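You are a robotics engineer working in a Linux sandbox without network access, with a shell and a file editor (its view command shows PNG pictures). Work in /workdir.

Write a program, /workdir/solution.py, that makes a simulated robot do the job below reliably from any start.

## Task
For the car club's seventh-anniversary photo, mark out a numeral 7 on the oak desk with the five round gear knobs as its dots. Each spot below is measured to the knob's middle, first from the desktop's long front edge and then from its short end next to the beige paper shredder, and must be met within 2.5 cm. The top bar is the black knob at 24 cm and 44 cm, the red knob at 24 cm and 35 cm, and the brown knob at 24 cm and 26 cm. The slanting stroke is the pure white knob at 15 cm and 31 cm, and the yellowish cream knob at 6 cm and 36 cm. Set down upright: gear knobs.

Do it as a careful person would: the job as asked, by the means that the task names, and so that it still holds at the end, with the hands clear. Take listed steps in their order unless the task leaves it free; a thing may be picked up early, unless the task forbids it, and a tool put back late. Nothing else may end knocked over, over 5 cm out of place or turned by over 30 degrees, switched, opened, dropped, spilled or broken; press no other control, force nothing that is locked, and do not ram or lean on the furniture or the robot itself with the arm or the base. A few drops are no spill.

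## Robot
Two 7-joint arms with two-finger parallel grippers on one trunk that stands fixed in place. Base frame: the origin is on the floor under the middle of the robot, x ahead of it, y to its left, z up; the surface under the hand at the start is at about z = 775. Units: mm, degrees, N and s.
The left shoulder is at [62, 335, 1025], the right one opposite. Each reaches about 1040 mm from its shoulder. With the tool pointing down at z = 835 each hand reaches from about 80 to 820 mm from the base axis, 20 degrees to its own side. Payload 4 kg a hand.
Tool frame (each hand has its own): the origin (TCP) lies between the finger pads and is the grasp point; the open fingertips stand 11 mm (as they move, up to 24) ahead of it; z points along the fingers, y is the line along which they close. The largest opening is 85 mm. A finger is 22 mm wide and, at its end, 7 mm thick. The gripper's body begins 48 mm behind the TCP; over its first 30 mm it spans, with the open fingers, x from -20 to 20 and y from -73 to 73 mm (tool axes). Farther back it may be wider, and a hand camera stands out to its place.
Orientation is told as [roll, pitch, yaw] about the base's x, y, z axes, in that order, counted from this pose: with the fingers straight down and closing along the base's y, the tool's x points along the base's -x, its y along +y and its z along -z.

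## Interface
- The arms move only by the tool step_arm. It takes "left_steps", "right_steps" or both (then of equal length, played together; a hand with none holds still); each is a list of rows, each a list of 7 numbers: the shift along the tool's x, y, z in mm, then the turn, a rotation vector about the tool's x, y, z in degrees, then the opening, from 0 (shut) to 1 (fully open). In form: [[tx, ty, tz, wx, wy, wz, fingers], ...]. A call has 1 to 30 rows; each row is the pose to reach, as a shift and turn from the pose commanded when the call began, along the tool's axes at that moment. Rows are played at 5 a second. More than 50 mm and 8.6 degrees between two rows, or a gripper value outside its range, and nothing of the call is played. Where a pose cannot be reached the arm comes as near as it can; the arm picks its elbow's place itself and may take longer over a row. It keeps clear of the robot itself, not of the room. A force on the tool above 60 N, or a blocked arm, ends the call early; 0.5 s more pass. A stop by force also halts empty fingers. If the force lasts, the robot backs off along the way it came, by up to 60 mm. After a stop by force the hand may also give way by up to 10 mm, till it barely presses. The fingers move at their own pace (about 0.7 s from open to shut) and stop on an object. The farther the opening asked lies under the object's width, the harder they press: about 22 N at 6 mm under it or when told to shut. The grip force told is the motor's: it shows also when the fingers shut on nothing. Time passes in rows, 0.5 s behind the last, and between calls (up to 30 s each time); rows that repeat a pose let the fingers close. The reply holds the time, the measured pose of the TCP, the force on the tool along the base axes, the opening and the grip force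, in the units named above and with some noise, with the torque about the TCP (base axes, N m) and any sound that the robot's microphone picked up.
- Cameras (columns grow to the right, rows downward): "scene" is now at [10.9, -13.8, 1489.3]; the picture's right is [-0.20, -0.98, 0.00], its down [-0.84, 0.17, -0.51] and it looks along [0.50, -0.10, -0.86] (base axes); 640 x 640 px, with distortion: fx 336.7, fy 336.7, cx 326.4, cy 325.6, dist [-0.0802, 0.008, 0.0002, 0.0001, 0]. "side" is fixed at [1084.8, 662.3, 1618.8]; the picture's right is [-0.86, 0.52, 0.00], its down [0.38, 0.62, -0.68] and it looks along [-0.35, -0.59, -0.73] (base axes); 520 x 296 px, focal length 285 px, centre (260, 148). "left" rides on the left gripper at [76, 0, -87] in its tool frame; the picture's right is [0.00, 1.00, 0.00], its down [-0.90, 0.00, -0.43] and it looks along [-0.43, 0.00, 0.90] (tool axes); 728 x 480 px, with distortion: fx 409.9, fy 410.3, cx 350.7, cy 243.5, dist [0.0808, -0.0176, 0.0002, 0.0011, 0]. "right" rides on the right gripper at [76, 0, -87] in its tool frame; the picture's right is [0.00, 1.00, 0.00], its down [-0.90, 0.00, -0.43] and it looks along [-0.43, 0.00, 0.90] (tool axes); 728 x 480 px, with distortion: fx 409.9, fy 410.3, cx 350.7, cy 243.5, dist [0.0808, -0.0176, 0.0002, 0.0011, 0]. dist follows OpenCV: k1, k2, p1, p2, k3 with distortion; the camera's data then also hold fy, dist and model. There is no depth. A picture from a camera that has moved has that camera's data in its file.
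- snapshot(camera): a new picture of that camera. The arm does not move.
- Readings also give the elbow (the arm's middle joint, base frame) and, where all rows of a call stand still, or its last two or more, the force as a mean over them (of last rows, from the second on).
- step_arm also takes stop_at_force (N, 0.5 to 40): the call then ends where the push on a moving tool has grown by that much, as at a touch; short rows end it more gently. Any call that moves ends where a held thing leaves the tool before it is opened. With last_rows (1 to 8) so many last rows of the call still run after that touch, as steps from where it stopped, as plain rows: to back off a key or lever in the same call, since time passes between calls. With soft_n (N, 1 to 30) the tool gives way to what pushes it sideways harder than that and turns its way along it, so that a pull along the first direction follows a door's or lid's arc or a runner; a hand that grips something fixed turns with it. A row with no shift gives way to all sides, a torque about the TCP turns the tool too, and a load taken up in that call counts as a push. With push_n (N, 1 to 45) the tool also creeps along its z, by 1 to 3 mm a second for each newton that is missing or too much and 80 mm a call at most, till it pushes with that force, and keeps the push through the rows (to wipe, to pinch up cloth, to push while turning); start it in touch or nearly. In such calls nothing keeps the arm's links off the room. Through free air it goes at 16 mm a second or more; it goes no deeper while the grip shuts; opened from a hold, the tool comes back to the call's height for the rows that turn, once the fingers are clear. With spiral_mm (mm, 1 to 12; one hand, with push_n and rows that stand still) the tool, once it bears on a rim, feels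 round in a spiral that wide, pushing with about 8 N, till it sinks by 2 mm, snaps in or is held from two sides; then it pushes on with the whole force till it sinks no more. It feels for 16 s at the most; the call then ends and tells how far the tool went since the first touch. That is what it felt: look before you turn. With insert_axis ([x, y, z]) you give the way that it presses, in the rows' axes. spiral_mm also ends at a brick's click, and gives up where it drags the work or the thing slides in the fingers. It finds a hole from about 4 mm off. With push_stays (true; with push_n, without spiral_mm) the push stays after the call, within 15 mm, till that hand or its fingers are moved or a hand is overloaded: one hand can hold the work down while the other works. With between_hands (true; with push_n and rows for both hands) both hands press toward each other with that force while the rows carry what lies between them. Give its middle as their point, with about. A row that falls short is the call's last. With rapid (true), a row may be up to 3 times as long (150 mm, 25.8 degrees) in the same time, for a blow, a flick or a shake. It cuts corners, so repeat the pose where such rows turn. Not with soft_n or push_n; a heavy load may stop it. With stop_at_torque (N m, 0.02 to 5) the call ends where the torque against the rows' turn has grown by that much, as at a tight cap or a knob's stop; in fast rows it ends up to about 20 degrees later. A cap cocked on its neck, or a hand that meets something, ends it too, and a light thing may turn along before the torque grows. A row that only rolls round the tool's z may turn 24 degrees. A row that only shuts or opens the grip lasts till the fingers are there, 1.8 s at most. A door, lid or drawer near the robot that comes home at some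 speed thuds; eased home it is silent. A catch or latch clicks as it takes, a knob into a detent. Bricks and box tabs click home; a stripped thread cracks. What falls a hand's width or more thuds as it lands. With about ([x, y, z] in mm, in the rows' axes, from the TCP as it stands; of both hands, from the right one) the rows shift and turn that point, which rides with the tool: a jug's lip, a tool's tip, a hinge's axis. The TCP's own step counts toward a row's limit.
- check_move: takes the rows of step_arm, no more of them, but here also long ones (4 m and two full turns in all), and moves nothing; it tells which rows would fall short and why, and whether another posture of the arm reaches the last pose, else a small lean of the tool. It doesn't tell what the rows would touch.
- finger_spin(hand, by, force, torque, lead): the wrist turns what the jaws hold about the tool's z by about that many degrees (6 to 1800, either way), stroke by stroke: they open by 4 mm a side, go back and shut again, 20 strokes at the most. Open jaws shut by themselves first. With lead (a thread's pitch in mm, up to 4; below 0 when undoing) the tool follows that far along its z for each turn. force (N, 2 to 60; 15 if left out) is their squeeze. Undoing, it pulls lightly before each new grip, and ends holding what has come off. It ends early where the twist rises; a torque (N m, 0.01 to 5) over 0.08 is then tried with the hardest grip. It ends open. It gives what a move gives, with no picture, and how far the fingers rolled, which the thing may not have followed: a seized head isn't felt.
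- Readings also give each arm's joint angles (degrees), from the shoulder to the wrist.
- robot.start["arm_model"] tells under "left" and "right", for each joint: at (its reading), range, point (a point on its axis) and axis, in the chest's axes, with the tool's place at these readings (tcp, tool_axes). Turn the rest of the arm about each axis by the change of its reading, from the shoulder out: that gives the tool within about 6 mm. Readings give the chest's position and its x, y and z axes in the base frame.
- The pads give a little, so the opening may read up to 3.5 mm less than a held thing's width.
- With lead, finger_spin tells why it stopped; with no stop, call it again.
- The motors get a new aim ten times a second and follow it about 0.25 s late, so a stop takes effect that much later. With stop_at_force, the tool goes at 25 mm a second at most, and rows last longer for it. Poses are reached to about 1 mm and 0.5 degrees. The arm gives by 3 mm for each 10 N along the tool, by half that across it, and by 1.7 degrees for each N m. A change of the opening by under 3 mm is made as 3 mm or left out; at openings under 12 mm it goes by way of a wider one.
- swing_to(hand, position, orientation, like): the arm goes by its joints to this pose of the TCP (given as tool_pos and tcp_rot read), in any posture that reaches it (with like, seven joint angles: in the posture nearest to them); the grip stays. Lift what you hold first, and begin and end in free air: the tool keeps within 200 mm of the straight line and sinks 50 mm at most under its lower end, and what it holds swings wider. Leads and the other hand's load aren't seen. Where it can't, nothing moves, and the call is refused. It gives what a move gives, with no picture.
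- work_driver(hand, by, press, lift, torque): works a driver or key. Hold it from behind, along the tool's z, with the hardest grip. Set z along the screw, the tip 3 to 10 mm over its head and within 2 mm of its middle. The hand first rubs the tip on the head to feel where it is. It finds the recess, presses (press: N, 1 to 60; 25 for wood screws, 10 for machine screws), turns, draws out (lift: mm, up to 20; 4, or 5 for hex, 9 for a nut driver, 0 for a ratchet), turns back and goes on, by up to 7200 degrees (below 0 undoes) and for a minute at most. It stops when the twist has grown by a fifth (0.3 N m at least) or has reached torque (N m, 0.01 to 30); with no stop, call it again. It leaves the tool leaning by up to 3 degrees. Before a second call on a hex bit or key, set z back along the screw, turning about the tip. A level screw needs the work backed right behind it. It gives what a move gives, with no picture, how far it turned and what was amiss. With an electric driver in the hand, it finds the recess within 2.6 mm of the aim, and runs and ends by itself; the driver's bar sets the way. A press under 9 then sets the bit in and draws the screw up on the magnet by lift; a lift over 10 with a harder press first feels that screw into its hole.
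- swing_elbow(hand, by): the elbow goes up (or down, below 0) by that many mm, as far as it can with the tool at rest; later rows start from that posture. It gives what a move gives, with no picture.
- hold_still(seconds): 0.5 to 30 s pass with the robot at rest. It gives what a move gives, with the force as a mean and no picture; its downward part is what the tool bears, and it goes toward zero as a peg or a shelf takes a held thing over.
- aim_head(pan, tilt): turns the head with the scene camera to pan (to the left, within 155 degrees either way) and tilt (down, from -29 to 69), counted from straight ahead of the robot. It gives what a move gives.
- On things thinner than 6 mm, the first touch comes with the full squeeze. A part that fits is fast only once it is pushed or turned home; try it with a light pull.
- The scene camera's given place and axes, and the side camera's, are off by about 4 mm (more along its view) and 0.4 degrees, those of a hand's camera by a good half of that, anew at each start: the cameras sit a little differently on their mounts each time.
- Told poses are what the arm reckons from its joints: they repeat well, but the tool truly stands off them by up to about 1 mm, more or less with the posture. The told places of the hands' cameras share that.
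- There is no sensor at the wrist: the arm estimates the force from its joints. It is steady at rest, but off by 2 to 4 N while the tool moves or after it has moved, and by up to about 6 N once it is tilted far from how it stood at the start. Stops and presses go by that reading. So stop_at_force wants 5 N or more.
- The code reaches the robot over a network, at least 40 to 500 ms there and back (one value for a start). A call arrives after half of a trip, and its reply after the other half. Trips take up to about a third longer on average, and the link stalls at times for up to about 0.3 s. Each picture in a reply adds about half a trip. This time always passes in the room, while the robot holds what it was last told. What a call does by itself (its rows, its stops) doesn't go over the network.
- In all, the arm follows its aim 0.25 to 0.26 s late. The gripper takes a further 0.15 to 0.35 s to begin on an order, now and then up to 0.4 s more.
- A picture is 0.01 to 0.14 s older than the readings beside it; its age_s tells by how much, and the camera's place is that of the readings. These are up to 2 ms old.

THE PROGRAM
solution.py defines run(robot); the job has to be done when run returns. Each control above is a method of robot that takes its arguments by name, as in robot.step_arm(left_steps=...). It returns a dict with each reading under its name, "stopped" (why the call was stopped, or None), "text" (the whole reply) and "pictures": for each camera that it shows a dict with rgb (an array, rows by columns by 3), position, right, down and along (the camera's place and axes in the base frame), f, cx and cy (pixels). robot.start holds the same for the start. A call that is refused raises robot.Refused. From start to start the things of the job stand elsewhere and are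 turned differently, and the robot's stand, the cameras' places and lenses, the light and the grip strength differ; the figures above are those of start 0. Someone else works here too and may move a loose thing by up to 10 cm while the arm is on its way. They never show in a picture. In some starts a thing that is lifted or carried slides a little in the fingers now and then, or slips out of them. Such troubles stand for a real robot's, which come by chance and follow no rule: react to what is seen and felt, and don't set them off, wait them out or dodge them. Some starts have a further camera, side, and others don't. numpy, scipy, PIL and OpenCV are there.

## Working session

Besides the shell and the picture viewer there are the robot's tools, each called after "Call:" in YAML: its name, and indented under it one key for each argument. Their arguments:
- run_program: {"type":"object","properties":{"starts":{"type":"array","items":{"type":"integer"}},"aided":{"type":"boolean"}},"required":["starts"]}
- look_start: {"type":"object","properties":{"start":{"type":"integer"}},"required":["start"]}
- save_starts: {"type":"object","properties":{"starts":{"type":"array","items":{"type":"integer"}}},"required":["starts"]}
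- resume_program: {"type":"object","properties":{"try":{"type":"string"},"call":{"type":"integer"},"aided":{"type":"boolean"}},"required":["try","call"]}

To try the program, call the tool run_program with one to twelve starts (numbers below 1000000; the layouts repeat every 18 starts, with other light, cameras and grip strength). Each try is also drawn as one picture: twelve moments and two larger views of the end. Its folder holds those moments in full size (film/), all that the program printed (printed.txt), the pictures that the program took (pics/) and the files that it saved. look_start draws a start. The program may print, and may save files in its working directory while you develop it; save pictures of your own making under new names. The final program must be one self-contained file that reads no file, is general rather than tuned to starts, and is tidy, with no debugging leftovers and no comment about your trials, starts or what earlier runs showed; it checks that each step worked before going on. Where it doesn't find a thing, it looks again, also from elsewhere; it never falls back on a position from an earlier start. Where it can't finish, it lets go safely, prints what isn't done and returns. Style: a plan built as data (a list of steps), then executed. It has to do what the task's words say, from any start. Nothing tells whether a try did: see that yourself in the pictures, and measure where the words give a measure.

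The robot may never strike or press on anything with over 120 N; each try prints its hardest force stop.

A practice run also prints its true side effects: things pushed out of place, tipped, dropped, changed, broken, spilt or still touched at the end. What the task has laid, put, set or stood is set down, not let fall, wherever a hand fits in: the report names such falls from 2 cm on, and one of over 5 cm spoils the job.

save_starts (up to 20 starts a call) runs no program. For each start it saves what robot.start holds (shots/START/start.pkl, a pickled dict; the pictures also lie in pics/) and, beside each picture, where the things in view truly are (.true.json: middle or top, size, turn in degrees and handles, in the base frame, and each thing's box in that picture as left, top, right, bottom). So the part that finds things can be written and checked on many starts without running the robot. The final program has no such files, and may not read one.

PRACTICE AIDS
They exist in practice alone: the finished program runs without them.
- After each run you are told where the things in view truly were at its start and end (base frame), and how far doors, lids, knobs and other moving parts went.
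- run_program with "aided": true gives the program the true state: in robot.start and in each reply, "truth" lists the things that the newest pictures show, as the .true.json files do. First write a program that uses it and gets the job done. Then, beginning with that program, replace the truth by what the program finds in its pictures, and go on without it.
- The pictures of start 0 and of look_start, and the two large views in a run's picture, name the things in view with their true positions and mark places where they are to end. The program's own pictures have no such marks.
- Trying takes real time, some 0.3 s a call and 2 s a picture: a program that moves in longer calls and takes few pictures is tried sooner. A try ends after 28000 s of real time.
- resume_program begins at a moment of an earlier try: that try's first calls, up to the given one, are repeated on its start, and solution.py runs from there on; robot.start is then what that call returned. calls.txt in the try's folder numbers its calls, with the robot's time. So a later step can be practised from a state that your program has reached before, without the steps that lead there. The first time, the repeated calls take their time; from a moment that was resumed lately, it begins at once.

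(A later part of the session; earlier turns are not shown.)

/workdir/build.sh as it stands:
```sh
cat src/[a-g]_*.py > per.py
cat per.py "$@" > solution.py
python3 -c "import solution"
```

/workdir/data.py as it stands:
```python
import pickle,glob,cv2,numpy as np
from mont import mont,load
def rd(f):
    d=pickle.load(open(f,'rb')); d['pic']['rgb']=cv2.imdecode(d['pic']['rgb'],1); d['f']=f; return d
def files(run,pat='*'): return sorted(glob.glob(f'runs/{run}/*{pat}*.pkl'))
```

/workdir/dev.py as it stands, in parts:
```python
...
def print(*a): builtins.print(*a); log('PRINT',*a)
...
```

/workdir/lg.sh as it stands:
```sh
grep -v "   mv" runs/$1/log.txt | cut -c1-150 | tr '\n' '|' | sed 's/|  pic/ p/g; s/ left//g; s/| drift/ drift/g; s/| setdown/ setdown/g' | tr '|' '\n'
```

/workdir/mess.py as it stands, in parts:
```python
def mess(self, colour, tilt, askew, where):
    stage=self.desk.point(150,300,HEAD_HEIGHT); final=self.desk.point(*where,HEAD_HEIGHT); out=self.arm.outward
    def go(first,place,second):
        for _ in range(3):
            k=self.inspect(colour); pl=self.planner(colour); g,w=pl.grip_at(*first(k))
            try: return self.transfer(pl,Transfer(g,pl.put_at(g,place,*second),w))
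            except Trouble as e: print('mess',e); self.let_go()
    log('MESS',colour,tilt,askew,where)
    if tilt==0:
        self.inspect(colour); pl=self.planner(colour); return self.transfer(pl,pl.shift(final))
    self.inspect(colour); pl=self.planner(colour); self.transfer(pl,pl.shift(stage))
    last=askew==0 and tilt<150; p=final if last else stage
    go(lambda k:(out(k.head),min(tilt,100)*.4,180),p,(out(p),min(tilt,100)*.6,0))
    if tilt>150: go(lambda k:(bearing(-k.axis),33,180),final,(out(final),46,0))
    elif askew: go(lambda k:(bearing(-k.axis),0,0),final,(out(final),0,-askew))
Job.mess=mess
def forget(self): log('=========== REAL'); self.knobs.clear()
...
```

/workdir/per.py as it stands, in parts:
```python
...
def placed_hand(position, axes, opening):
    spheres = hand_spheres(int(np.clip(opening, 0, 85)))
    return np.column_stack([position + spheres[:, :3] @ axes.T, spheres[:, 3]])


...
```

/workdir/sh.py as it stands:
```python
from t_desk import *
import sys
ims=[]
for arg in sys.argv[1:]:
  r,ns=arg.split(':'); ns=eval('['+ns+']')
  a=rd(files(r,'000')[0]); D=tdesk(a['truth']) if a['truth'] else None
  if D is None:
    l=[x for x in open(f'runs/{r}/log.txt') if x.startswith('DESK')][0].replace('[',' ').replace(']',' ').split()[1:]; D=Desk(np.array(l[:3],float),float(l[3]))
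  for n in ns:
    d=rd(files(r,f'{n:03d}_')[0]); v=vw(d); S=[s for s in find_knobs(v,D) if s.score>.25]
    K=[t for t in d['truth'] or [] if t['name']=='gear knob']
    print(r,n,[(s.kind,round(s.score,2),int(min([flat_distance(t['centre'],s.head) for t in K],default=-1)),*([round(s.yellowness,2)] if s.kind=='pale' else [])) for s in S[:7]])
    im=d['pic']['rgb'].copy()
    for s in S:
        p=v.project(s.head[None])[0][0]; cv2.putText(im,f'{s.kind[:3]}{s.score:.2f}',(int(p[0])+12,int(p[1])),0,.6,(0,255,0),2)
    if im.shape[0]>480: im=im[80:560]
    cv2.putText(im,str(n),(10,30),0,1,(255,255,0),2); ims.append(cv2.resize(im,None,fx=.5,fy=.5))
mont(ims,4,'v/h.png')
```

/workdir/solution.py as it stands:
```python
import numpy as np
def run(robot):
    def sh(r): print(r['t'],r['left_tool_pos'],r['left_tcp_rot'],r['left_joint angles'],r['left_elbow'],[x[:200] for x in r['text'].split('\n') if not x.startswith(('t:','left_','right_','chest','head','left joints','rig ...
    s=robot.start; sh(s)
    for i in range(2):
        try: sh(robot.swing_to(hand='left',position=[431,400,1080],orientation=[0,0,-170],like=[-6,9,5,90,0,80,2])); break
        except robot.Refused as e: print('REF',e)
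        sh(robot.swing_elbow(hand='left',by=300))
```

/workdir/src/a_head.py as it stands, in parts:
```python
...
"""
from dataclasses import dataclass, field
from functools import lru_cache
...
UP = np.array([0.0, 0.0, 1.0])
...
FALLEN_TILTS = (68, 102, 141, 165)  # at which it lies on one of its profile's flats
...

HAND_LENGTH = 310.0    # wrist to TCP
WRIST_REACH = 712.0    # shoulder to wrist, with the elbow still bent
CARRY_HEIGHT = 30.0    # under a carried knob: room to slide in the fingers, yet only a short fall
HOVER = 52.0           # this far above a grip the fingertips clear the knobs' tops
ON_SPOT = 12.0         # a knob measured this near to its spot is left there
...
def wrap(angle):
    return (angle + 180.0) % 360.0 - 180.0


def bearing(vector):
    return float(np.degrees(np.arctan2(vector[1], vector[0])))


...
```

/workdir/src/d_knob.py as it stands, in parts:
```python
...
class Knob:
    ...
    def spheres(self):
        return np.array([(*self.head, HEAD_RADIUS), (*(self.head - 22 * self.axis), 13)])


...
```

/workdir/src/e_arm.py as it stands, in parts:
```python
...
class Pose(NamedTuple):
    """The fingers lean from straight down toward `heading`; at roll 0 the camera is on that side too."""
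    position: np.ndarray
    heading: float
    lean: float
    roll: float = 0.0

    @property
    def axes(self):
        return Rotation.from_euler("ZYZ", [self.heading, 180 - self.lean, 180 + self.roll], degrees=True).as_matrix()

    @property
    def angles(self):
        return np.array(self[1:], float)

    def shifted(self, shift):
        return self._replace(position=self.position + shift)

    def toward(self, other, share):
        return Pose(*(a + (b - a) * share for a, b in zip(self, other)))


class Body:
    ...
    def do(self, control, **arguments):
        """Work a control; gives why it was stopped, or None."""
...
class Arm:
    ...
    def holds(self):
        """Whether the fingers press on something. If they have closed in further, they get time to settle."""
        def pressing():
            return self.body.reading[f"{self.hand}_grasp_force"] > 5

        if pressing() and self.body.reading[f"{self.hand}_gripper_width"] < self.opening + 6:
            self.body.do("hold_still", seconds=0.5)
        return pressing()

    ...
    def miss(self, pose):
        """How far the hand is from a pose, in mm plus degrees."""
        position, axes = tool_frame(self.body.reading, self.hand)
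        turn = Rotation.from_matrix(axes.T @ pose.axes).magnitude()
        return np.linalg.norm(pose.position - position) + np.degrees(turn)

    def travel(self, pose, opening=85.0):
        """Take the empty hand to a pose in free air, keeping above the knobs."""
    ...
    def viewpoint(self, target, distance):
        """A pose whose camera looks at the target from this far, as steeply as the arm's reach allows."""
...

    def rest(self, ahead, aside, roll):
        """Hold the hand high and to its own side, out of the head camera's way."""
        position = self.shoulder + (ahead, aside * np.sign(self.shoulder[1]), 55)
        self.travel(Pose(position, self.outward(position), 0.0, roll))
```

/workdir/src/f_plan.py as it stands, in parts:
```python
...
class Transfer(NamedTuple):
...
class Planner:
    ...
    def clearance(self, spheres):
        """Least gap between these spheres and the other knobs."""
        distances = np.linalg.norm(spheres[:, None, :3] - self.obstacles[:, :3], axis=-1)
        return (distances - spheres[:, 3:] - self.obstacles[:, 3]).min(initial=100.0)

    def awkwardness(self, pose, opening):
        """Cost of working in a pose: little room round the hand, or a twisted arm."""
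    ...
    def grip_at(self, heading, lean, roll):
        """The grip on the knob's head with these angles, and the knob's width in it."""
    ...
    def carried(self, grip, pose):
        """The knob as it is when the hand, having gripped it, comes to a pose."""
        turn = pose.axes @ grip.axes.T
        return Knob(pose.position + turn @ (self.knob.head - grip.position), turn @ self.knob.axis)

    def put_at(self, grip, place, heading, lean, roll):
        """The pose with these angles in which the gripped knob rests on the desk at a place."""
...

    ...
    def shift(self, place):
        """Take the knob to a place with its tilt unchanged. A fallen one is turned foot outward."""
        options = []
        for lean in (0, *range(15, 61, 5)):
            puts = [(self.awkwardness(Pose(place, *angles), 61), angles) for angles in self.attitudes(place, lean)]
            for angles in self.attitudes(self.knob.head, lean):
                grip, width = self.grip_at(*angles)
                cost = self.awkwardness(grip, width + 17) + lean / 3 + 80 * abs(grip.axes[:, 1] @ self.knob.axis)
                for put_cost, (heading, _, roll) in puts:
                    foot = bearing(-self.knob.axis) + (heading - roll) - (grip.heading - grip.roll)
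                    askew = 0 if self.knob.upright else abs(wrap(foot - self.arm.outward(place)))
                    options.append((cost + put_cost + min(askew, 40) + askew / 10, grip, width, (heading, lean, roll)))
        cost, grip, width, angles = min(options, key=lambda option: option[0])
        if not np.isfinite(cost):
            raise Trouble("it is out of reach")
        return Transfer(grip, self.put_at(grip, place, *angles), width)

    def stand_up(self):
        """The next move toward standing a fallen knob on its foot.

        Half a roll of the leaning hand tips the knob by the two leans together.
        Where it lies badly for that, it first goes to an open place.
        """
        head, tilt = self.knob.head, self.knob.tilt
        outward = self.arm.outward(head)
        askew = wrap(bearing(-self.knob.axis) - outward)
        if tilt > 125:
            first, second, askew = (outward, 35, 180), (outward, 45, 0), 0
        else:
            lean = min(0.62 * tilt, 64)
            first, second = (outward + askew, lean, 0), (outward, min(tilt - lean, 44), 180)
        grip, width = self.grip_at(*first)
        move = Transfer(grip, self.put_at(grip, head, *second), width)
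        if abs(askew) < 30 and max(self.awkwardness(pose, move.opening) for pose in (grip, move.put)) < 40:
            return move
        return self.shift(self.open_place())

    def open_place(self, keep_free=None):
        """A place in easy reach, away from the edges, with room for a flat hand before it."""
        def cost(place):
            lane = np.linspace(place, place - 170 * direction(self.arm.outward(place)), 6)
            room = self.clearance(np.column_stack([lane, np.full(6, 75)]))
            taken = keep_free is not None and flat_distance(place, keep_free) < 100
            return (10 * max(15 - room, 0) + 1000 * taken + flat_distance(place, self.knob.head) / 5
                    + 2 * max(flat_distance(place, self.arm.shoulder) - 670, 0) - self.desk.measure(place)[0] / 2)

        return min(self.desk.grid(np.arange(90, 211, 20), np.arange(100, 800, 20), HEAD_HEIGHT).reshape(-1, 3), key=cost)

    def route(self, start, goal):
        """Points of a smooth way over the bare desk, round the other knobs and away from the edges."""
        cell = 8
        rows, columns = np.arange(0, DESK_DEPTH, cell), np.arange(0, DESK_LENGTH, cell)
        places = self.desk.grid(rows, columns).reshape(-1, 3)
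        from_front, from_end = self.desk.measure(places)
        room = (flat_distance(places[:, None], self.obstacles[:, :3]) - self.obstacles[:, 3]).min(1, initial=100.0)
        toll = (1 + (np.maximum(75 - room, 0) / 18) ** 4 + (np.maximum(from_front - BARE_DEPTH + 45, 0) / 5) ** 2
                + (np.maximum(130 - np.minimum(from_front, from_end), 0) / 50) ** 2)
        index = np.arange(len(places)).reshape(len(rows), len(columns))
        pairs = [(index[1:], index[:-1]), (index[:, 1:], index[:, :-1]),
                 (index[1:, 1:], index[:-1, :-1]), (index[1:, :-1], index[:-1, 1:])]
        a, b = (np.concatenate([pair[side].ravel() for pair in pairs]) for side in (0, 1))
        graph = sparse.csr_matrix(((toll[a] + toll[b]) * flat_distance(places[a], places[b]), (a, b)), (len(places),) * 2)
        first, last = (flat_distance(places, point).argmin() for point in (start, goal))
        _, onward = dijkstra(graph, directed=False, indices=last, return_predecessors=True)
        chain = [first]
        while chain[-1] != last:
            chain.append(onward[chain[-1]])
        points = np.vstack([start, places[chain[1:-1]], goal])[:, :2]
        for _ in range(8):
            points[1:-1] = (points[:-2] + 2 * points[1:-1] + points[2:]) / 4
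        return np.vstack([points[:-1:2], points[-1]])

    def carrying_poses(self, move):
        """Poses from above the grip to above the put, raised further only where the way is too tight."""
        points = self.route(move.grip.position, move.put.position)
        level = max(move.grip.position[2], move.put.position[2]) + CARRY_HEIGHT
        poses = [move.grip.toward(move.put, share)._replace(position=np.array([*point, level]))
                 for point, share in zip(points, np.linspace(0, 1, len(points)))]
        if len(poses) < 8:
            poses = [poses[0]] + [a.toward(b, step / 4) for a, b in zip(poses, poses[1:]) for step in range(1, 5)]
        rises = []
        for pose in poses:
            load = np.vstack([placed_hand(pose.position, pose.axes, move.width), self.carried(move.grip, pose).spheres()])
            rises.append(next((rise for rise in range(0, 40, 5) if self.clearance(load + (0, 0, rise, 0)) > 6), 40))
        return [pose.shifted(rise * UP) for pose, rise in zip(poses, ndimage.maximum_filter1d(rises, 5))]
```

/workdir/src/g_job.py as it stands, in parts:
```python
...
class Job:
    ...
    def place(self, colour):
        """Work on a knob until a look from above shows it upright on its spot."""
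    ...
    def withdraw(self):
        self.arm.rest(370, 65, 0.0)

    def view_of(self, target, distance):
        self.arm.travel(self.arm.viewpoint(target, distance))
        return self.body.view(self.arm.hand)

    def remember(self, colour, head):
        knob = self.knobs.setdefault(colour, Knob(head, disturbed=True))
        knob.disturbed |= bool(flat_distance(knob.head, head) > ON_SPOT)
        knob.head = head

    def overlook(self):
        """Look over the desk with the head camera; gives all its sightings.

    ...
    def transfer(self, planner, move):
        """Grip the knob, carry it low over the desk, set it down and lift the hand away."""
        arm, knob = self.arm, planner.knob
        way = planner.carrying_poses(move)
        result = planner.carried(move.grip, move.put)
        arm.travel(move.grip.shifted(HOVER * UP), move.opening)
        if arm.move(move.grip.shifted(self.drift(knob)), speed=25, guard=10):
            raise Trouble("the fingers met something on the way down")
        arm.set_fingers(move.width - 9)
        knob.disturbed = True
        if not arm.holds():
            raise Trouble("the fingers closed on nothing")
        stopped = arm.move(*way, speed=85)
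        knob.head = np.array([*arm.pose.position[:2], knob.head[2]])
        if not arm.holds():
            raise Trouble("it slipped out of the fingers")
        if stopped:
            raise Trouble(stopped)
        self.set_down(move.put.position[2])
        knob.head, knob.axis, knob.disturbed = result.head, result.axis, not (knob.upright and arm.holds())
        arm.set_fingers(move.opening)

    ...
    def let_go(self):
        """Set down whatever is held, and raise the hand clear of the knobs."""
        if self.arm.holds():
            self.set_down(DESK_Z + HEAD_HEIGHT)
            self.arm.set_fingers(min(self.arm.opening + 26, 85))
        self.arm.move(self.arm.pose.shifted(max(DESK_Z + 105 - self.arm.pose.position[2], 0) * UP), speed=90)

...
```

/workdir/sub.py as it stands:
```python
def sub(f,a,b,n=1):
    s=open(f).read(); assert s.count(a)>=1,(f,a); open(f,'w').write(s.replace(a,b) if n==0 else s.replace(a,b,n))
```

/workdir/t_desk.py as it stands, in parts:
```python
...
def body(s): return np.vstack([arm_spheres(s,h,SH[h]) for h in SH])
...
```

```bash
cd /workdir && python3 - <<'E'
from sub import sub
sub('src/a_head.py','from dataclasses','from contextlib import suppress\nfrom dataclasses')
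sub('src/a_head.py','HAND_LENGTH = 310.0','EASY_POSTURE = [0, 10, 0, 90, 0, 80, 0]  # joint angles with the elbow up and nothing twisted\nHAND_LENGTH = 310.0')
sub('src/e_arm.py','''    def rest(self, ahead''','''    @property
    def twisted(self):
        """Whether the elbow has swung far aside or the wrist has turned over."""
        joints = self.body.reading[f"{self.hand}_joint angles"]
        return max(abs(joints[2]), abs(joints[4])) > 55

    def untwist(self):
        """In free air: keep the hand's pose and bring the arm back to its easy posture."""
        position, orientation = (list(self.body.reading[f"{self.hand}_{name}"]) for name in ("tool_pos", "tcp_rot"))
        self.body.do("swing_elbow", hand=self.hand, by=300)
        if self.twisted:
            self.body.do("swing_to", hand=self.hand, position=position, orientation=orientation, like=EASY_POSTURE)

    def rest(self, ahead''')
sub('src/g_job.py','''        self.arm.rest(370, 65, 0.0)

    def view_of(self, target, distance):
        self.arm.travel(self.arm.viewpoint(target, distance))
''','''        self.arm.rest(370, 65, 0.0)
        if self.arm.twisted:
            with suppress(Trouble):
                self.arm.untwist()

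    def view_of(self, target, distance):
        pose = self.arm.viewpoint(target, distance)
        with suppress(Trouble):
            self.arm.travel(pose)
        if self.arm.twisted or self.arm.miss(pose) > 15:
            self.withdraw()
            self.arm.travel(pose)
''')
s=open('src/f_plan.py').read()
a=s.index('    def stand_up'); b=s.index('    def open_place')
s=s[:a]+'''    def stand_up(self):
        """The next move toward standing a fallen knob on its foot.

        Gripped from straight above and turned foot inward, it tips onto another
        flat as the hand leans outward. Where it lies badly for that, it first
        goes to an open place.
        """
        head, tilt = self.knob.head, self.knob.tilt
        outward = self.arm.outward(head)
        lean = max(tilt - flat for flat in (0, *FALLEN_TILTS) if tilt - flat < 70)
        grip, width = self.grip_at(outward, 0, wrap(outward - bearing(self.knob.axis)))
        move = Transfer(grip, self.put_at(grip, head, outward, lean, 0), width)
        if abs(grip.roll) < 150 and max(self.awkwardness(pose, move.opening) for pose in (grip, move.put)) < 40:
            return move
        return self.shift(self.open_place())

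'''+s[b:]
open('src/f_plan.py','w').write(s)
sub('src/f_plan.py','A fallen one is turned foot outward.','A fallen one is turned foot inward.')
sub('src/f_plan.py','''                    foot = bearing(-self.knob.axis) + (heading - roll) - (grip.heading - grip.roll)
                    askew = 0 if self.knob.upright else abs(wrap(foot - self.arm.outward(place)))
                    options.append((cost + put_cost + min(askew, 40) + askew / 10, grip, width, (heading, lean, roll)))
''','''                    top = bearing(self.knob.axis) + (heading - roll) - (grip.heading - grip.roll)
                    askew = 0 if self.knob.upright else abs(wrap(top - self.arm.outward(place)))
                    options.append((cost + put_cost + max(askew - 120, 0) / 2, grip, width, (heading, lean, roll)))
''')
sub('src/f_plan.py','''        poses = [move.grip.toward(move.put, share)._replace(position=np.array([*point, level]))
                 for point, share in zip(points, np.linspace(0, 1, len(points)))]
        if len(poses) < 8:
''','''        untipped = move.put._replace(lean=move.grip.lean)
        poses = [move.grip.toward(untipped, share)._replace(position=np.array([*point, level]))
                 for point, share in zip(points, np.linspace(0, 1, len(points)))]
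        if move.put.lean != move.grip.lean:
            poses.append(poses[-1]._replace(lean=move.put.lean))
        if len(poses) < 8:
''')
sub('mess.py','''    go(lambda k:(out(k.head),min(tilt,100)*.4,180),p,(out(p),min(tilt,100)*.6,0))
    if tilt>150: go(lambda k:(bearing(-k.axis),33,180),final,(out(final),46,0))
    elif askew: go(lambda k:(bearing(-k.axis),0,0),final,(out(final),0,-askew))
''','''    go(lambda k:(out(k.head),0,0),stage,(out(stage),62,0))
    if tilt>90: go(lambda k:(bearing(-k.axis),0,0),stage,(out(stage),34,0))
    if askew: go(lambda k:(bearing(-k.axis),0,0),stage,(out(stage),0,-askew))
    go(lambda k:(out(k.head),35,0),final,(out(final),35,0))
''')
sub('mess.py','self.desk.point(150,300','self.desk.point(130,300')
sub('mess.py',"    last=askew==0 and tilt<150; p=final if last else stage\n","")
E
cat > scenB.py <<'E'
SCEN={'black':(100,0,(325,400)),'brown':(68,85,(240,590)),'red':(68,-130,(150,252)),'white':(0,0,(150,314)),'cream':(0,0,(25,25))}
E
sh build.sh dev.py mess.py scenB.py; sh lg.sh 008_start7 | sed -n '/REAL/,$p' | sed 's/ w 44 z.*809.0//; s/drift.*tilt [0-9]*//' | cut -c1-200
```

```text
=========== REAL p 27 scene p 28 p 29 p 30 p 31
INSPECT black [205. 628.] tilt 0 foot -157 err [-2.5, 2.4, 0.0] tilt 0
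TRANSFER [204. 628.] [-23.  25.   0.] -> [239. 440.] [-37.  25.   0.] p 32  setdown 0.5 28.8 p 33
INSPECT black [242. 441.] tilt 0 foot -143 err [-1.0, 2.1, 0.0] tilt 0 p 34 p 35 p 36
INSPECT red [150. 258.] tilt 68 foot 103 err [1.3, 1.3, 0.6] tilt 68
TRANSFER [147. 260.] [ 9. 15.  0.] -> [113. 203.] [-96.  15.   0.] w 48 z 806.0 806.0 p 37 
PRINT red knob: it slipped out of the fingers; looking again p 38 p 39 p 40
INSPECT red [126. 244.] tilt 68 foot 100 err [1.6, 1.2, 0.6] tilt 68
TRANSFER [127. 244.] [ -52.    0. -105.] -> [110. 200.] [-56.   0.   0.] w 44 z 808.0 808.0 p 41  setdown -0.2 28.4 p 42 p 43 p 44
INSPECT red [110. 201.] tilt 68 foot -8 err [1.6, 1.1, 0.6] tilt 68
TRANSFER [108. 202.] [-64.  42.   0.] -> [106. 202.] [-56.  26. 180.] w 44 z 803.0 810.0 p 45  setdown 0.7 28.8 p 46 p 47 p 48
INSPECT red [113. 201.] tilt 0 foot -124 err [1.6, 1.9, 0.0] tilt 0
TRANSFER [112. 201.] [-56.  25.   0.] -> [239. 350.] [-43.  25.   0.] p 49 
PRINT red knob: it slipped out of the fingers; looking again p 50 p 51 p 52
INSPECT red [129. 207.] tilt 0 foot -125 err [0.7, 2.0, 0.0] tilt 0
TRANSFER [127. 207.] [-55.  25.   0.] -> [239. 350.] [-43.  25.   0.] p 53  setdown 0.8 32.1 p 54
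INSPECT red [242. 352.] tilt 0 foot -137 err [1.5, 2.4, 0.0] tilt 0 p 55
INSPECT brown [161. 451.] tilt 0 foot -145 err [-1.6, 2.7, 0.0] tilt 0
TRANSFER [160. 450.] [-35.  25.   0.] -> [239. 260.] [-50.  25.   0.] p 56 
PRINT brown knob: it slipped out of the fingers; looking again p 57 p 58 p 59
INSPECT brown [ 79. 274.] tilt 68 foot 92 err [0.6, 2.8, 0.6] tilt 68
TRANSFER [ 79. 274.] [-50.   0. -90.] -> [110. 200.] [-56.   0.   0.] w 44 z 808.0 808.0 p 60  setdown 0.1 27.6 p 61 p 62 p 63
INSPECT brown [112. 195.] tilt 68 foot 12 err [1.6, 0.7, 0.6] tilt 68
TRANSFER [110. 195.] [-44.  42.   0.] -> [108. 196.] [-56.  26. 180.] w 44 z 803.0 810.0 p 64  setdown 1.0 32.6 p 65 p 66 p 67
INSPECT brown [112. 195.] tilt 0 foot -124 err [0.2, 1.5, 0.0] tilt 0
TRANSFER [110. 195.] [-56.  25.   0.] -> [239. 260.] [-50.  25.   0.] p 68  setdown 0.3 31.9 p 69
INSPECT brown [242. 259.] tilt 0 foot -130 err [-1.4, 1.7, 0.0] tilt 0 p 70
INSPECT white [152. 317.] tilt 0 foot -134 err [1.3, 2.4, 0.0] tilt 0 p 71
INSPECT cream [26. 27.] tilt 0 foot -107 err [2.5, 1.4, 0.0] tilt 0
TRANSFER [26. 27.] [-73.   0.   0.] -> [ 60. 360.] [-42.   0.   0.] p 72  setdown -0.4 28.0 p 73
INSPECT cream [ 60. 362.] tilt 0 foot -138 err [0.6, 2.7, 0.0] tilt 0 p 74 p 75 scene
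PRINT Done: all five knobs stand on their spots.
```

Call:
run_program:
  starts: [4,12]
  aided: true

```text
start 4: the program ran to its end; ended at 846 s after 380 calls; force stops 0; side effects: none; picture: runs/010_start4/film.png
truly, at the start (base frame, mm): gear knob middle [795.0, 53.0, 799.0], turned 149.0 degrees; oak desk top [735.0, 43.0, 775.0], turned -135.0 degrees; gear knob middle [696.0, 113.0, 799.0], turned -99.0 degrees; gear knob middle [843.0, 108.0, 799.0], turned -74.0 degrees; gear knob middle [775.0, 205.0, 799.0], turned -154.0 degrees; gear knob middle [372.0, -237.0, 799.0], turned 75.0 degrees; label printer print key middle [660.0, -405.0, 877.0], slid to -0.0 (shut 0.0, open 3.0); label printer lid middle [768.0, -442.0, 893.0], turned to -0.0 degrees (shut 0.0, open 80.0); label printer middle [737.0, -412.0, 825.0], turned -135.0 degrees; CD case middle [751.0, -428.0, 1207.0], turned -135.0 degrees; CD case middle [759.0, -420.0, 1207.0], turned -135.0 degrees; CD case middle [736.0, -444.0, 1207.0], turned -135.0 degrees; CD case middle [774.0, -404.0, 1207.0], turned -135.0 degrees; CD case middle [767.0, -413.0, 1207.0], turned -135.0 degrees; CD case middle [746.0, -438.0, 1207.0], turned -135.0 degrees; CD case middle [713.0, -467.0, 1207.0], turned -135.0 degrees
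truly, at the end (base frame, mm): gear knob middle [734.0, -108.0, 799.0], turned -24.0 degrees; oak desk top [735.0, 43.0, 775.0], turned -135.0 degrees; gear knob middle [668.0, -171.0, 799.0], turned -139.0 degrees; gear knob middle [603.0, -234.0, 799.0], turned 63.0 degrees; gear knob middle [578.0, -134.0, 799.0], turned 114.0 degrees; gear knob middle [546.0, -33.0, 799.0], turned 99.0 degrees; CD case middle [650.0, -529.0, 1207.0], turned -135.0 degrees; CD case middle [660.0, -524.0, 1207.0], turned -135.0 degrees; CD case middle [667.0, -515.0, 1207.0], turned -135.0 degrees; CD case middle [674.0, -506.0, 1207.0], turned -135.0 degrees; CD case middle [684.0, -501.0, 1207.0], turned -135.0 degrees; CD case middle [689.0, -491.0, 1207.0], turned -135.0 degrees; CD case middle [697.0, -483.0, 1207.0], turned -135.0 degrees; CD case middle [704.0, -474.0, 1207.0], turned -135.0 degrees
truly, parts that move: label printer print key slides from 0 (shut) to 3 (open) mm: -0 at the start, -0 to -0 on the way, -0 at the end; label printer lid turns from 0 (shut) to 80 (open) degrees: -0 at the start, -0 to -0 on the way, -0 at the end; laptop lid turns from 0 (shut) to 100 (open) degrees: -0 at the start, -0 to -0 on the way, -0 at the end; keyboard pad6 key slides from 0 (shut) to 3 (open) mm: -0 at the start, -0 to -0 on the way, -0 at the end; keyboard pad3 key slides from 0 (shut) to 3 (open) mm: -0 at the start, -0 to -0 on the way, -0 at the end; keyboard pad5 key slides from 0 (shut) to 3 (open) mm: -0 at the start, -0 to -0 on the way, -0 at the end; keyboard pad2 key slides from 0 (shut) to 3 (open) mm: -0 at the start, -0 to -0 on the way, -0 at the end; keyboard pad4 key slides from 0 (shut) to 3 (open) mm: -0 at the start, -0 to -0 on the way, -0 at the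 end
mess the fingers closed on nothing
Done: all five knobs stand on their spots.

start 12: the program ran to its end; ended at 879 s after 436 calls; force stops 0; side effects: gear knob tipped; gear knob tipped; picture: runs/010_start12/film.png
truly, at the start (base frame, mm): gear knob middle [793.0, 72.0, 799.0], turned 87.0 degrees; oak desk top [771.0, 78.0, 775.0], turned -135.0 degrees; gear knob middle [758.0, 154.0, 799.0], turned 176.0 degrees; gear knob middle [882.0, 123.0, 799.0], turned 169.0 degrees; gear knob middle [813.0, 220.0, 799.0], turned -45.0 degrees; gear knob middle [426.0, -225.0, 799.0], turned 113.0 degrees; CD case middle [709.0, -471.0, 1207.0], turned -135.0 degrees; CD case middle [724.0, -455.0, 1207.0], turned -135.0 degrees; CD case middle [732.0, -447.0, 1207.0], turned -135.0 degrees; CD case middle [739.0, -439.0, 1207.0], turned -135.0 degrees; CD case middle [685.0, -494.0, 1207.0], turned -135.0 degrees; CD case middle [702.0, -480.0, 1207.0], turned -135.0 degrees; CD case middle [748.0, -432.0, 1207.0], turned -135.0 degrees; CD case middle [720.0, -466.0, 1207.0], turned -135.0 degrees; CD case middle [696.0, -489.0, 1207.0], turned -135.0 degrees; CD case middle [757.0, -425.0, 1207.0], turned -135.0 degrees
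truly, at the end (base frame, mm): gear knob middle [625.0, 66.0, 761.0], turned -1.0 degrees; oak desk top [771.0, 78.0, 775.0], turned -135.0 degrees; gear knob middle [704.0, -134.0, 799.0], turned 154.0 degrees; gear knob middle [518.0, -138.0, 761.0], turned -37.0 degrees; gear knob middle [617.0, -95.0, 799.0], turned -44.0 degrees; gear knob middle [584.0, 1.0, 799.0], turned 138.0 degrees; CD case middle [685.0, -494.0, 1207.0], turned -135.0 degrees; CD case middle [696.0, -489.0, 1207.0], turned -135.0 degrees; CD case middle [702.0, -480.0, 1207.0], turned -135.0 degrees; CD case middle [709.0, -471.0, 1207.0], turned -135.0 degrees
truly, parts that move: label printer print key slides from 0 (shut) to 3 (open) mm: -0 at the start, -0 to -0 on the way, -0 at the end; laptop lid turns from 0 (shut) to 100 (open) degrees: -0 at the start, -0 to -0 on the way, -0 at the end; keyboard pad6 key slides from 0 (shut) to 3 (open) mm: -0 at the start, -0 to -0 on the way, -0 at the end; keyboard pad3 key slides from 0 (shut) to 3 (open) mm: -0 at the start, -0 to -0 on the way, -0 at the end; keyboard pad5 key slides from 0 (shut) to 3 (open) mm: -0 at the start, -0 to -0 on the way, -0 at the end; keyboard pad2 key slides from 0 (shut) to 3 (open) mm: -0 at the start, -0 to -0 on the way, -0 at the end; keyboard pad4 key slides from 0 (shut) to 3 (open) mm: -0 at the start, -0 to -0 on the way, -0 at the end; keyboard pad1 key slides from 0 (shut) to 3 (open) mm: -0 at the start, -0 to -0 on the way, -0 at the end
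mess1 brown failed: it slipped out of the fingers
mess1 red failed: it is no longer where it was seen
black knob: it slipped out of the fingers; looking again
place black failed: the black knob is not to be seen on the desk
brown knob: it slipped out of the fingers; looking again
place brown failed: the brown knob is not to be seen on the desk
cream knob: it slipped out of the fingers; looking again
place black failed: the black knob is not to be seen on the desk
place brown failed: the brown knob is not to be seen on the desk
place black failed: the black knob is not to be seen on the desk
place brown failed: the brown knob is not to be seen on the desk
place black failed: the black knob is not to be seen on the desk
place brown failed: the brown knob is not to be seen on the desk
Not done: these knobs are not standing on their spots: black, brown
```

```bash
cd /workdir && sh lg.sh 010_start12 | sed -n '/REAL/,$p' | sed 's/ w 44 z.*809.0//; s/drift.*tilt [0-9]*//' | cut -c1-160 | head -24; grep -B4 -A3 "PRINT b.* knob: it slipped" runs/010_start12/log.txt | cut -c1-170;  python3 - <<'E'
from t_desk import *
last=None
for f in files('010_start12'):
    d=rd(f); x=[(t['centre'],t['tilt']) for t in d['truth'] if t['name']=='gear knob' and t['centre'][2]<790]
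    if x and x!=last: print(f[-12:-9],x,end=' '); last=x
    if int(f.split('/')[-1][:3])>75: break
E
```

```text
=========== REAL p 27 scene p 28 p 29 p 30 p 31 p 32 p 33 p 34
INSPECT black [325. 400.] tilt 102 foot -4 err [-0.5, 2.3, 0.6] tilt 103
TRANSFER [323. 399.] [-34.  40.   0.] -> [ 88. 421.] [-88.  40.   0.] w 44 z 804.0 804.0 p 35  setdown 0.7 32.4 p 36 p 37 p 38
INSPECT black [ 88. 421.] tilt 102 foot -68 err [-1.8, 4.3, 0.6] tilt 103
TRANSFER [ 88. 421.] [ -28.    0. -112.] -> [ 81. 419.] [-28.  34.   0.] w 44 z 808.0 807.0 p 39 
PRINT black knob: it slipped out of the fingers; looking again p 40 p 41 p 42 scene p 43 p 44 p 45 p 46 p 47 p 48 p 49 p 50 p 51 p 52 p 53 p 54 p 55
PRINT place black failed: the black knob is not to be seen on the desk p 56
INSPECT red [162. 631.] tilt 0 foot -165 err [-1.1, 2.0, 0.0] tilt 0
TRANSFER [161. 630.] [-15.  25.   0.] -> [239. 350.] [-36.  25.   0.] p 57  setdown 0.3 32.9 p 58
INSPECT red [241. 351.] tilt 0 foot -144 err [0.1, 2.0, 0.0] tilt 0 p 59 p 60 p 61
INSPECT brown [114. 276.] tilt 68 foot 27 err [-0.9, 1.8, 0.6] tilt 68
TRANSFER [114. 275.] [-41.   0. -30.] -> [110. 200.] [-47.   0.  60.] w 44 z 808.0 808.0 p 62  setdown -0.1 32.7 p 63 p 64 p 65
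INSPECT brown [113. 199.] tilt 68 foot -67 err [-0.8, 1.8, 0.6] tilt 68
TRANSFER [113. 199.] [ -47.    0. -113.] -> [103. 199.] [-47.  68.   0.] w 44 z 808.0 810.0 p 66 
PRINT brown knob: it slipped out of the fingers; looking again p 67 p 68 p 69 scene p 70 p 71 p 72 p 73 p 74 p 75 p 76 p 77 p 78 p 79 p 80 p 81
PRINT place brown failed: the brown knob is not to be seen on the desk p 82
INSPECT white [151. 317.] tilt 0 foot -142 err [-0.5, 2.4, 0.0] tilt 0 p 83
INSPECT cream [25. 27.] tilt 0 foot -116 err [0.2, 1.6, 0.0] tilt 0
TRANSFER [25. 27.] [-64.   0.   0.] -> [ 60. 360.] [-33.   0.   0.] p 84 
PRINT cream knob: it slipped out of the fingers; looking again p 85 p 86 p 87
INSPECT cream [120. 185.] tilt 0 foot -131 err [-0.0, 2.2, 0.0] tilt 0
TRANSFER [120. 185.] [-49.   0.   0.] -> [ 60. 360.] [-33.   0.   0.] p 88  setdown 0.0 32.5 p 89
INSPECT cream [ 60. 362.] tilt 0 foot -148 err [-0.3, 2.2, 0.0] tilt 0 p 90 p 91 scene p 92 p 93 p 94 p 95 p 96 p 97 p 98 p 99 p 100 p 101 p 102 p 103 p 104
PRINT place black failed: the black knob is not to be seen on the desk p 105 scene p 106 p 107 p 108 p 109 p 110 p 111 p 112 p 113 p 114 p 115 p 116 p 117
 drift [-1. -4.  0.] err [-2.8, 0.3, 0.6] tilt 103
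   mv t 296.1 [644.4, 22.8, 807.8] F [0.3, -0.9, 1.1] w 61.1 0.1 J [37, 62, 25, 51, -23, 71, -101] 
   mv t 298.0 [644.3, 22.7, 808.0] F [0.2, -0.7, 1.0] w 43.1 32.3 J [37, 62, 25, 51, -23, 71, -101] 
   mv t 299.5 [644.0, 26.1, 838.7] F [1.1, -0.8, 0.5] w 34.7 0.4 J [35, 59, 21, 50, -19, 73, -84] ['stopped in row 5 (left hand): the held thing left the tool; the comman
PRINT black knob: it slipped out of the fingers; looking again
   mv t 301.1 [644.0, 26.4, 880.3] F [0.5, -1.5, 0.2] w 34.7 0.0 J [35, 57, 22, 47, -19, 79, -88] 
   mv t 302.4 [644.4, 26.1, 914.4] F [-1.1, -0.7, 0.9] w 34.7 0.0 J [34, 56, 22, 42, -19, 85, -90] 
   mv t 307.1 [616.9, 40.4, 889.7] F [0.8, -1.0, 1.9] w 85.2 0.1 J [26, 36, -2, 92, 2, 27, -1] 
--
 drift [-2. -2.  0.] err [-2.8, -0.2, 0.6] tilt 68
   mv t 441.7 [503.7, -151.3, 808.4] F [0.4, -1.6, 0.6] w 61.1 0.1 J [59, 62, 32, 53, -30, 72, -98] 
   mv t 444.1 [503.8, -151.2, 808.5] F [0.1, -1.6, 0.8] w 43.1 32.1 J [59, 62, 32, 53, -30, 72, -98] 
   mv t 446.8 [503.5, -145.9, 840.4] F [-0.5, -1.5, 1.2] w 35.3 0.4 J [56, 58, 23, 53, -21, 72, -58] ['stopped in row 10 (left hand): the held thing left the tool; the co
PRINT brown knob: it slipped out of the fingers; looking again
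   mv t 448.3 [503.3, -146.0, 880.6] F [0.1, -1.4, -0.3] w 35.3 0.0 J [55, 56, 23, 49, -20, 78, -58] 
   mv t 449.6 [503.8, -146.3, 914.7] F [0.7, -0.8, -0.5] w 35.3 0.1 J [55, 55, 23, 46, -19, 83, -59] 
   mv t 453.6 [482.8, -123.4, 890.7] F [0.6, -0.6, 1.8] w 85.2 0.1 J [49, 35, 4, 93, -6, 27, 6] 
040 [([625.0, 66.0, 761.0], 176)] 067 [([625.0, 66.0, 761.0], 176), ([510.0, -106.0, 765.0], 180)] 068 [([625.0, 66.0, 761.0], 176), ([507.0, -107.0, 764.0], 180)] 69_ [([625.0, 66.0, 761.0], 176), ([502.0, -111.0, 763.0], 180)] 070 [([625.0, 66.0, 761.0], 176), ([518.0, -138.0, 761.0], 176)] 
```

```bash
cd /workdir && python3 sh.py '010_start12:39,40,41,42,66,67,68,70,71,72,90,91' >/dev/null; grep -h "tilt" runs/010_start12/pics/*.true.json 2>/dev/null | head -0; python3 - <<'E'
from t_desk import *
d=rd(files('010_start12','070')[0]); 
for t in d['truth']:
    if t['name'] in('gear knob','oak desk'): print(t)
E
```

```text
{'name': 'gear knob', 'centre': [625.0, 66.0, 761.0], 'size': [44.0, 44.0, 48.0], 'yaw': -1.0, 'tilt': 176, 'foot_top_z': [734.0, 787.0]}
{'name': 'oak desk', 'top': [771.0, 78.0, 775.0], 'size': [960.0, 220.0], 'yaw': -135.0}
{'name': 'gear knob', 'centre': [704.0, -134.0, 799.0], 'size': [44.0, 44.0, 48.0], 'yaw': 154.0, 'tilt': 0, 'foot_top_z': [775.0, 823.0]}
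{'name': 'gear knob', 'centre': [518.0, -138.0, 761.0], 'size': [44.0, 44.0, 48.0], 'yaw': -37.0, 'tilt': 176, 'foot_top_z': [734.0, 787.0]}
{'name': 'gear knob', 'centre': [617.0, -95.0, 799.0], 'size': [44.0, 44.0, 48.0], 'yaw': -44.0, 'tilt': 0, 'foot_top_z': [775.0, 823.0]}
{'name': 'gear knob', 'centre': [322.0, -211.0, 799.0], 'size': [44.0, 44.0, 48.0], 'yaw': 106.0, 'tilt': 0, 'foot_top_z': [775.0, 823.0]}
```

View /workdir/v/h.png

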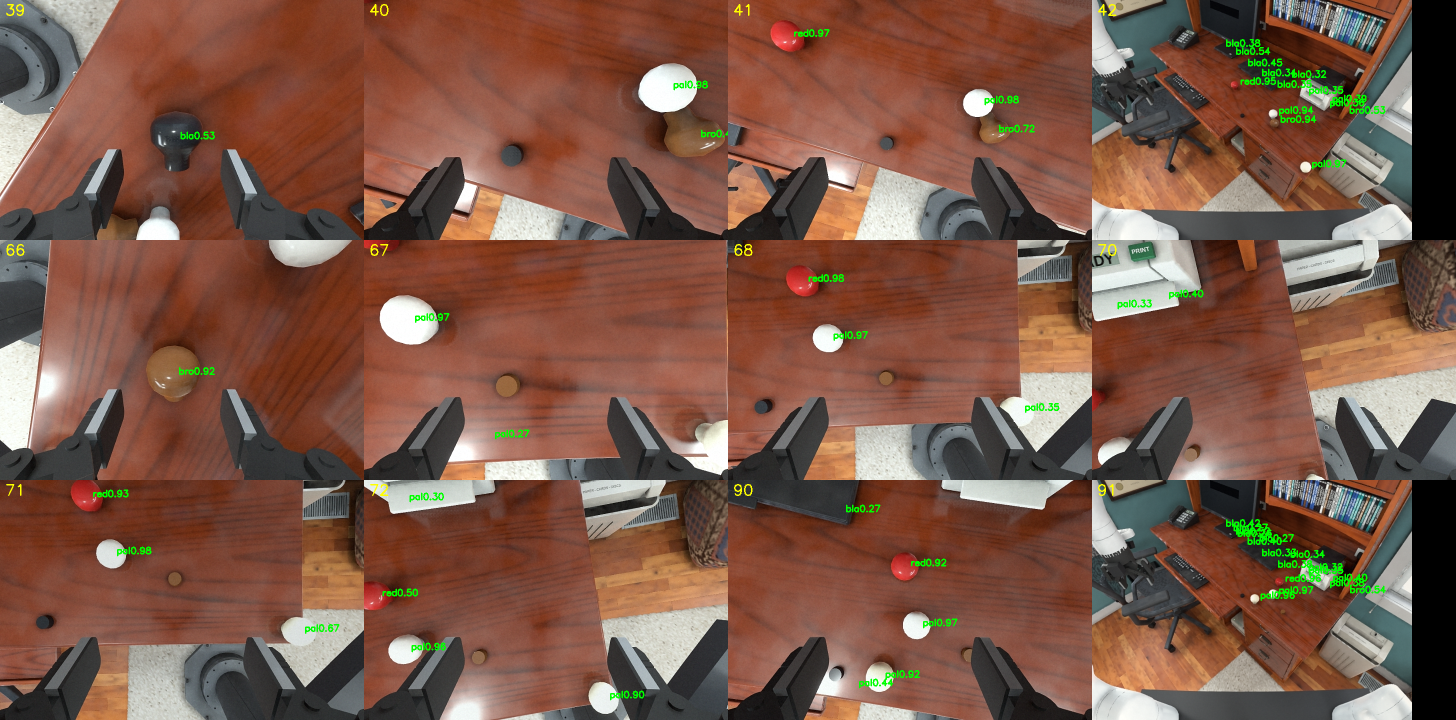

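```bash
cd /workdir && python3 - <<'E'
from sub import sub
s=open('src/f_plan.py').read()
a=s.index('    def carrying_poses')
s=s[:a]+'''    def carrying_poses(self, move):
        """Poses from above the grip to above the put: first along the route, then tipping, if any.

        They are raised further only where the way is too tight.
        """
        grip, put = move.grip, move.put
        points = self.route(self.knob.head, self.carried(grip, put).head)
        untipped = put._replace(lean=grip.lean)
        stations = list(zip(points, np.linspace(grip.angles, untipped.angles, len(points))))
        if put.lean != grip.lean:
            stations += [(points[-1], angles) for angles in np.linspace(untipped.angles, put.angles, 12)[1:]]
        height = CARRY_HEIGHT if self.knob.upright else FALLEN_HEIGHT
        poses = [self.put_at(grip, point, *angles).shifted(height * UP) for point, angles in stations]
        rises = []
        for pose in poses:
            load = np.vstack([placed_hand(pose.position, pose.axes, move.width), self.carried(grip, pose).spheres()])
            rises.append(next((rise for rise in range(0, 60, 5) if self.clearance(load + (0, 0, rise, 0)) > 3), 0))
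        return [pose.shifted(rise * UP) for pose, rise in zip(poses, ndimage.maximum_filter1d(rises, 3))]


'''
open('src/f_plan.py','w').write(s)
sub('src/f_plan.py','''        return np.vstack([points[:-1:2], points[-1]])
''','''        shares = np.linspace(0, len(points) - 1, max(len(points) * 4 // 5, 8))
        return np.column_stack([np.interp(shares, np.arange(len(points)), values) for values in points.T])
''')
sub('src/a_head.py','HOVER = 52.0 ','FALLEN_HEIGHT = 7.0    # under one that lies on its side and would not land on its foot\nHOVER = 52.0 ')
sub('src/g_job.py','move.width - 9','move.width - 7')
sub('src/g_job.py','self.arm.opening + 26','self.arm.opening + 24')
sub('src/g_job.py','speed=85','speed=75')
sub('src/e_arm.py','self.opening + 6','self.opening + 4')
E
cat > scenC.py <<'E'
SCEN={'black':(100,0,(250,400)),'brown':(68,85,(200,590)),'red':(68,-130,(150,200))}
E
sh build.sh dev.py mess.py scenC.py
```

```text
(no output)
```

```bash
cd /workdir && sed -i 's/(0, 0, rise, 0)) > 3), 0))/(0, 0, rise, 0)) > 3), 60))/' src/f_plan.py && sh build.sh dev.py mess.py scenC.py
```

```text
(no output)
```

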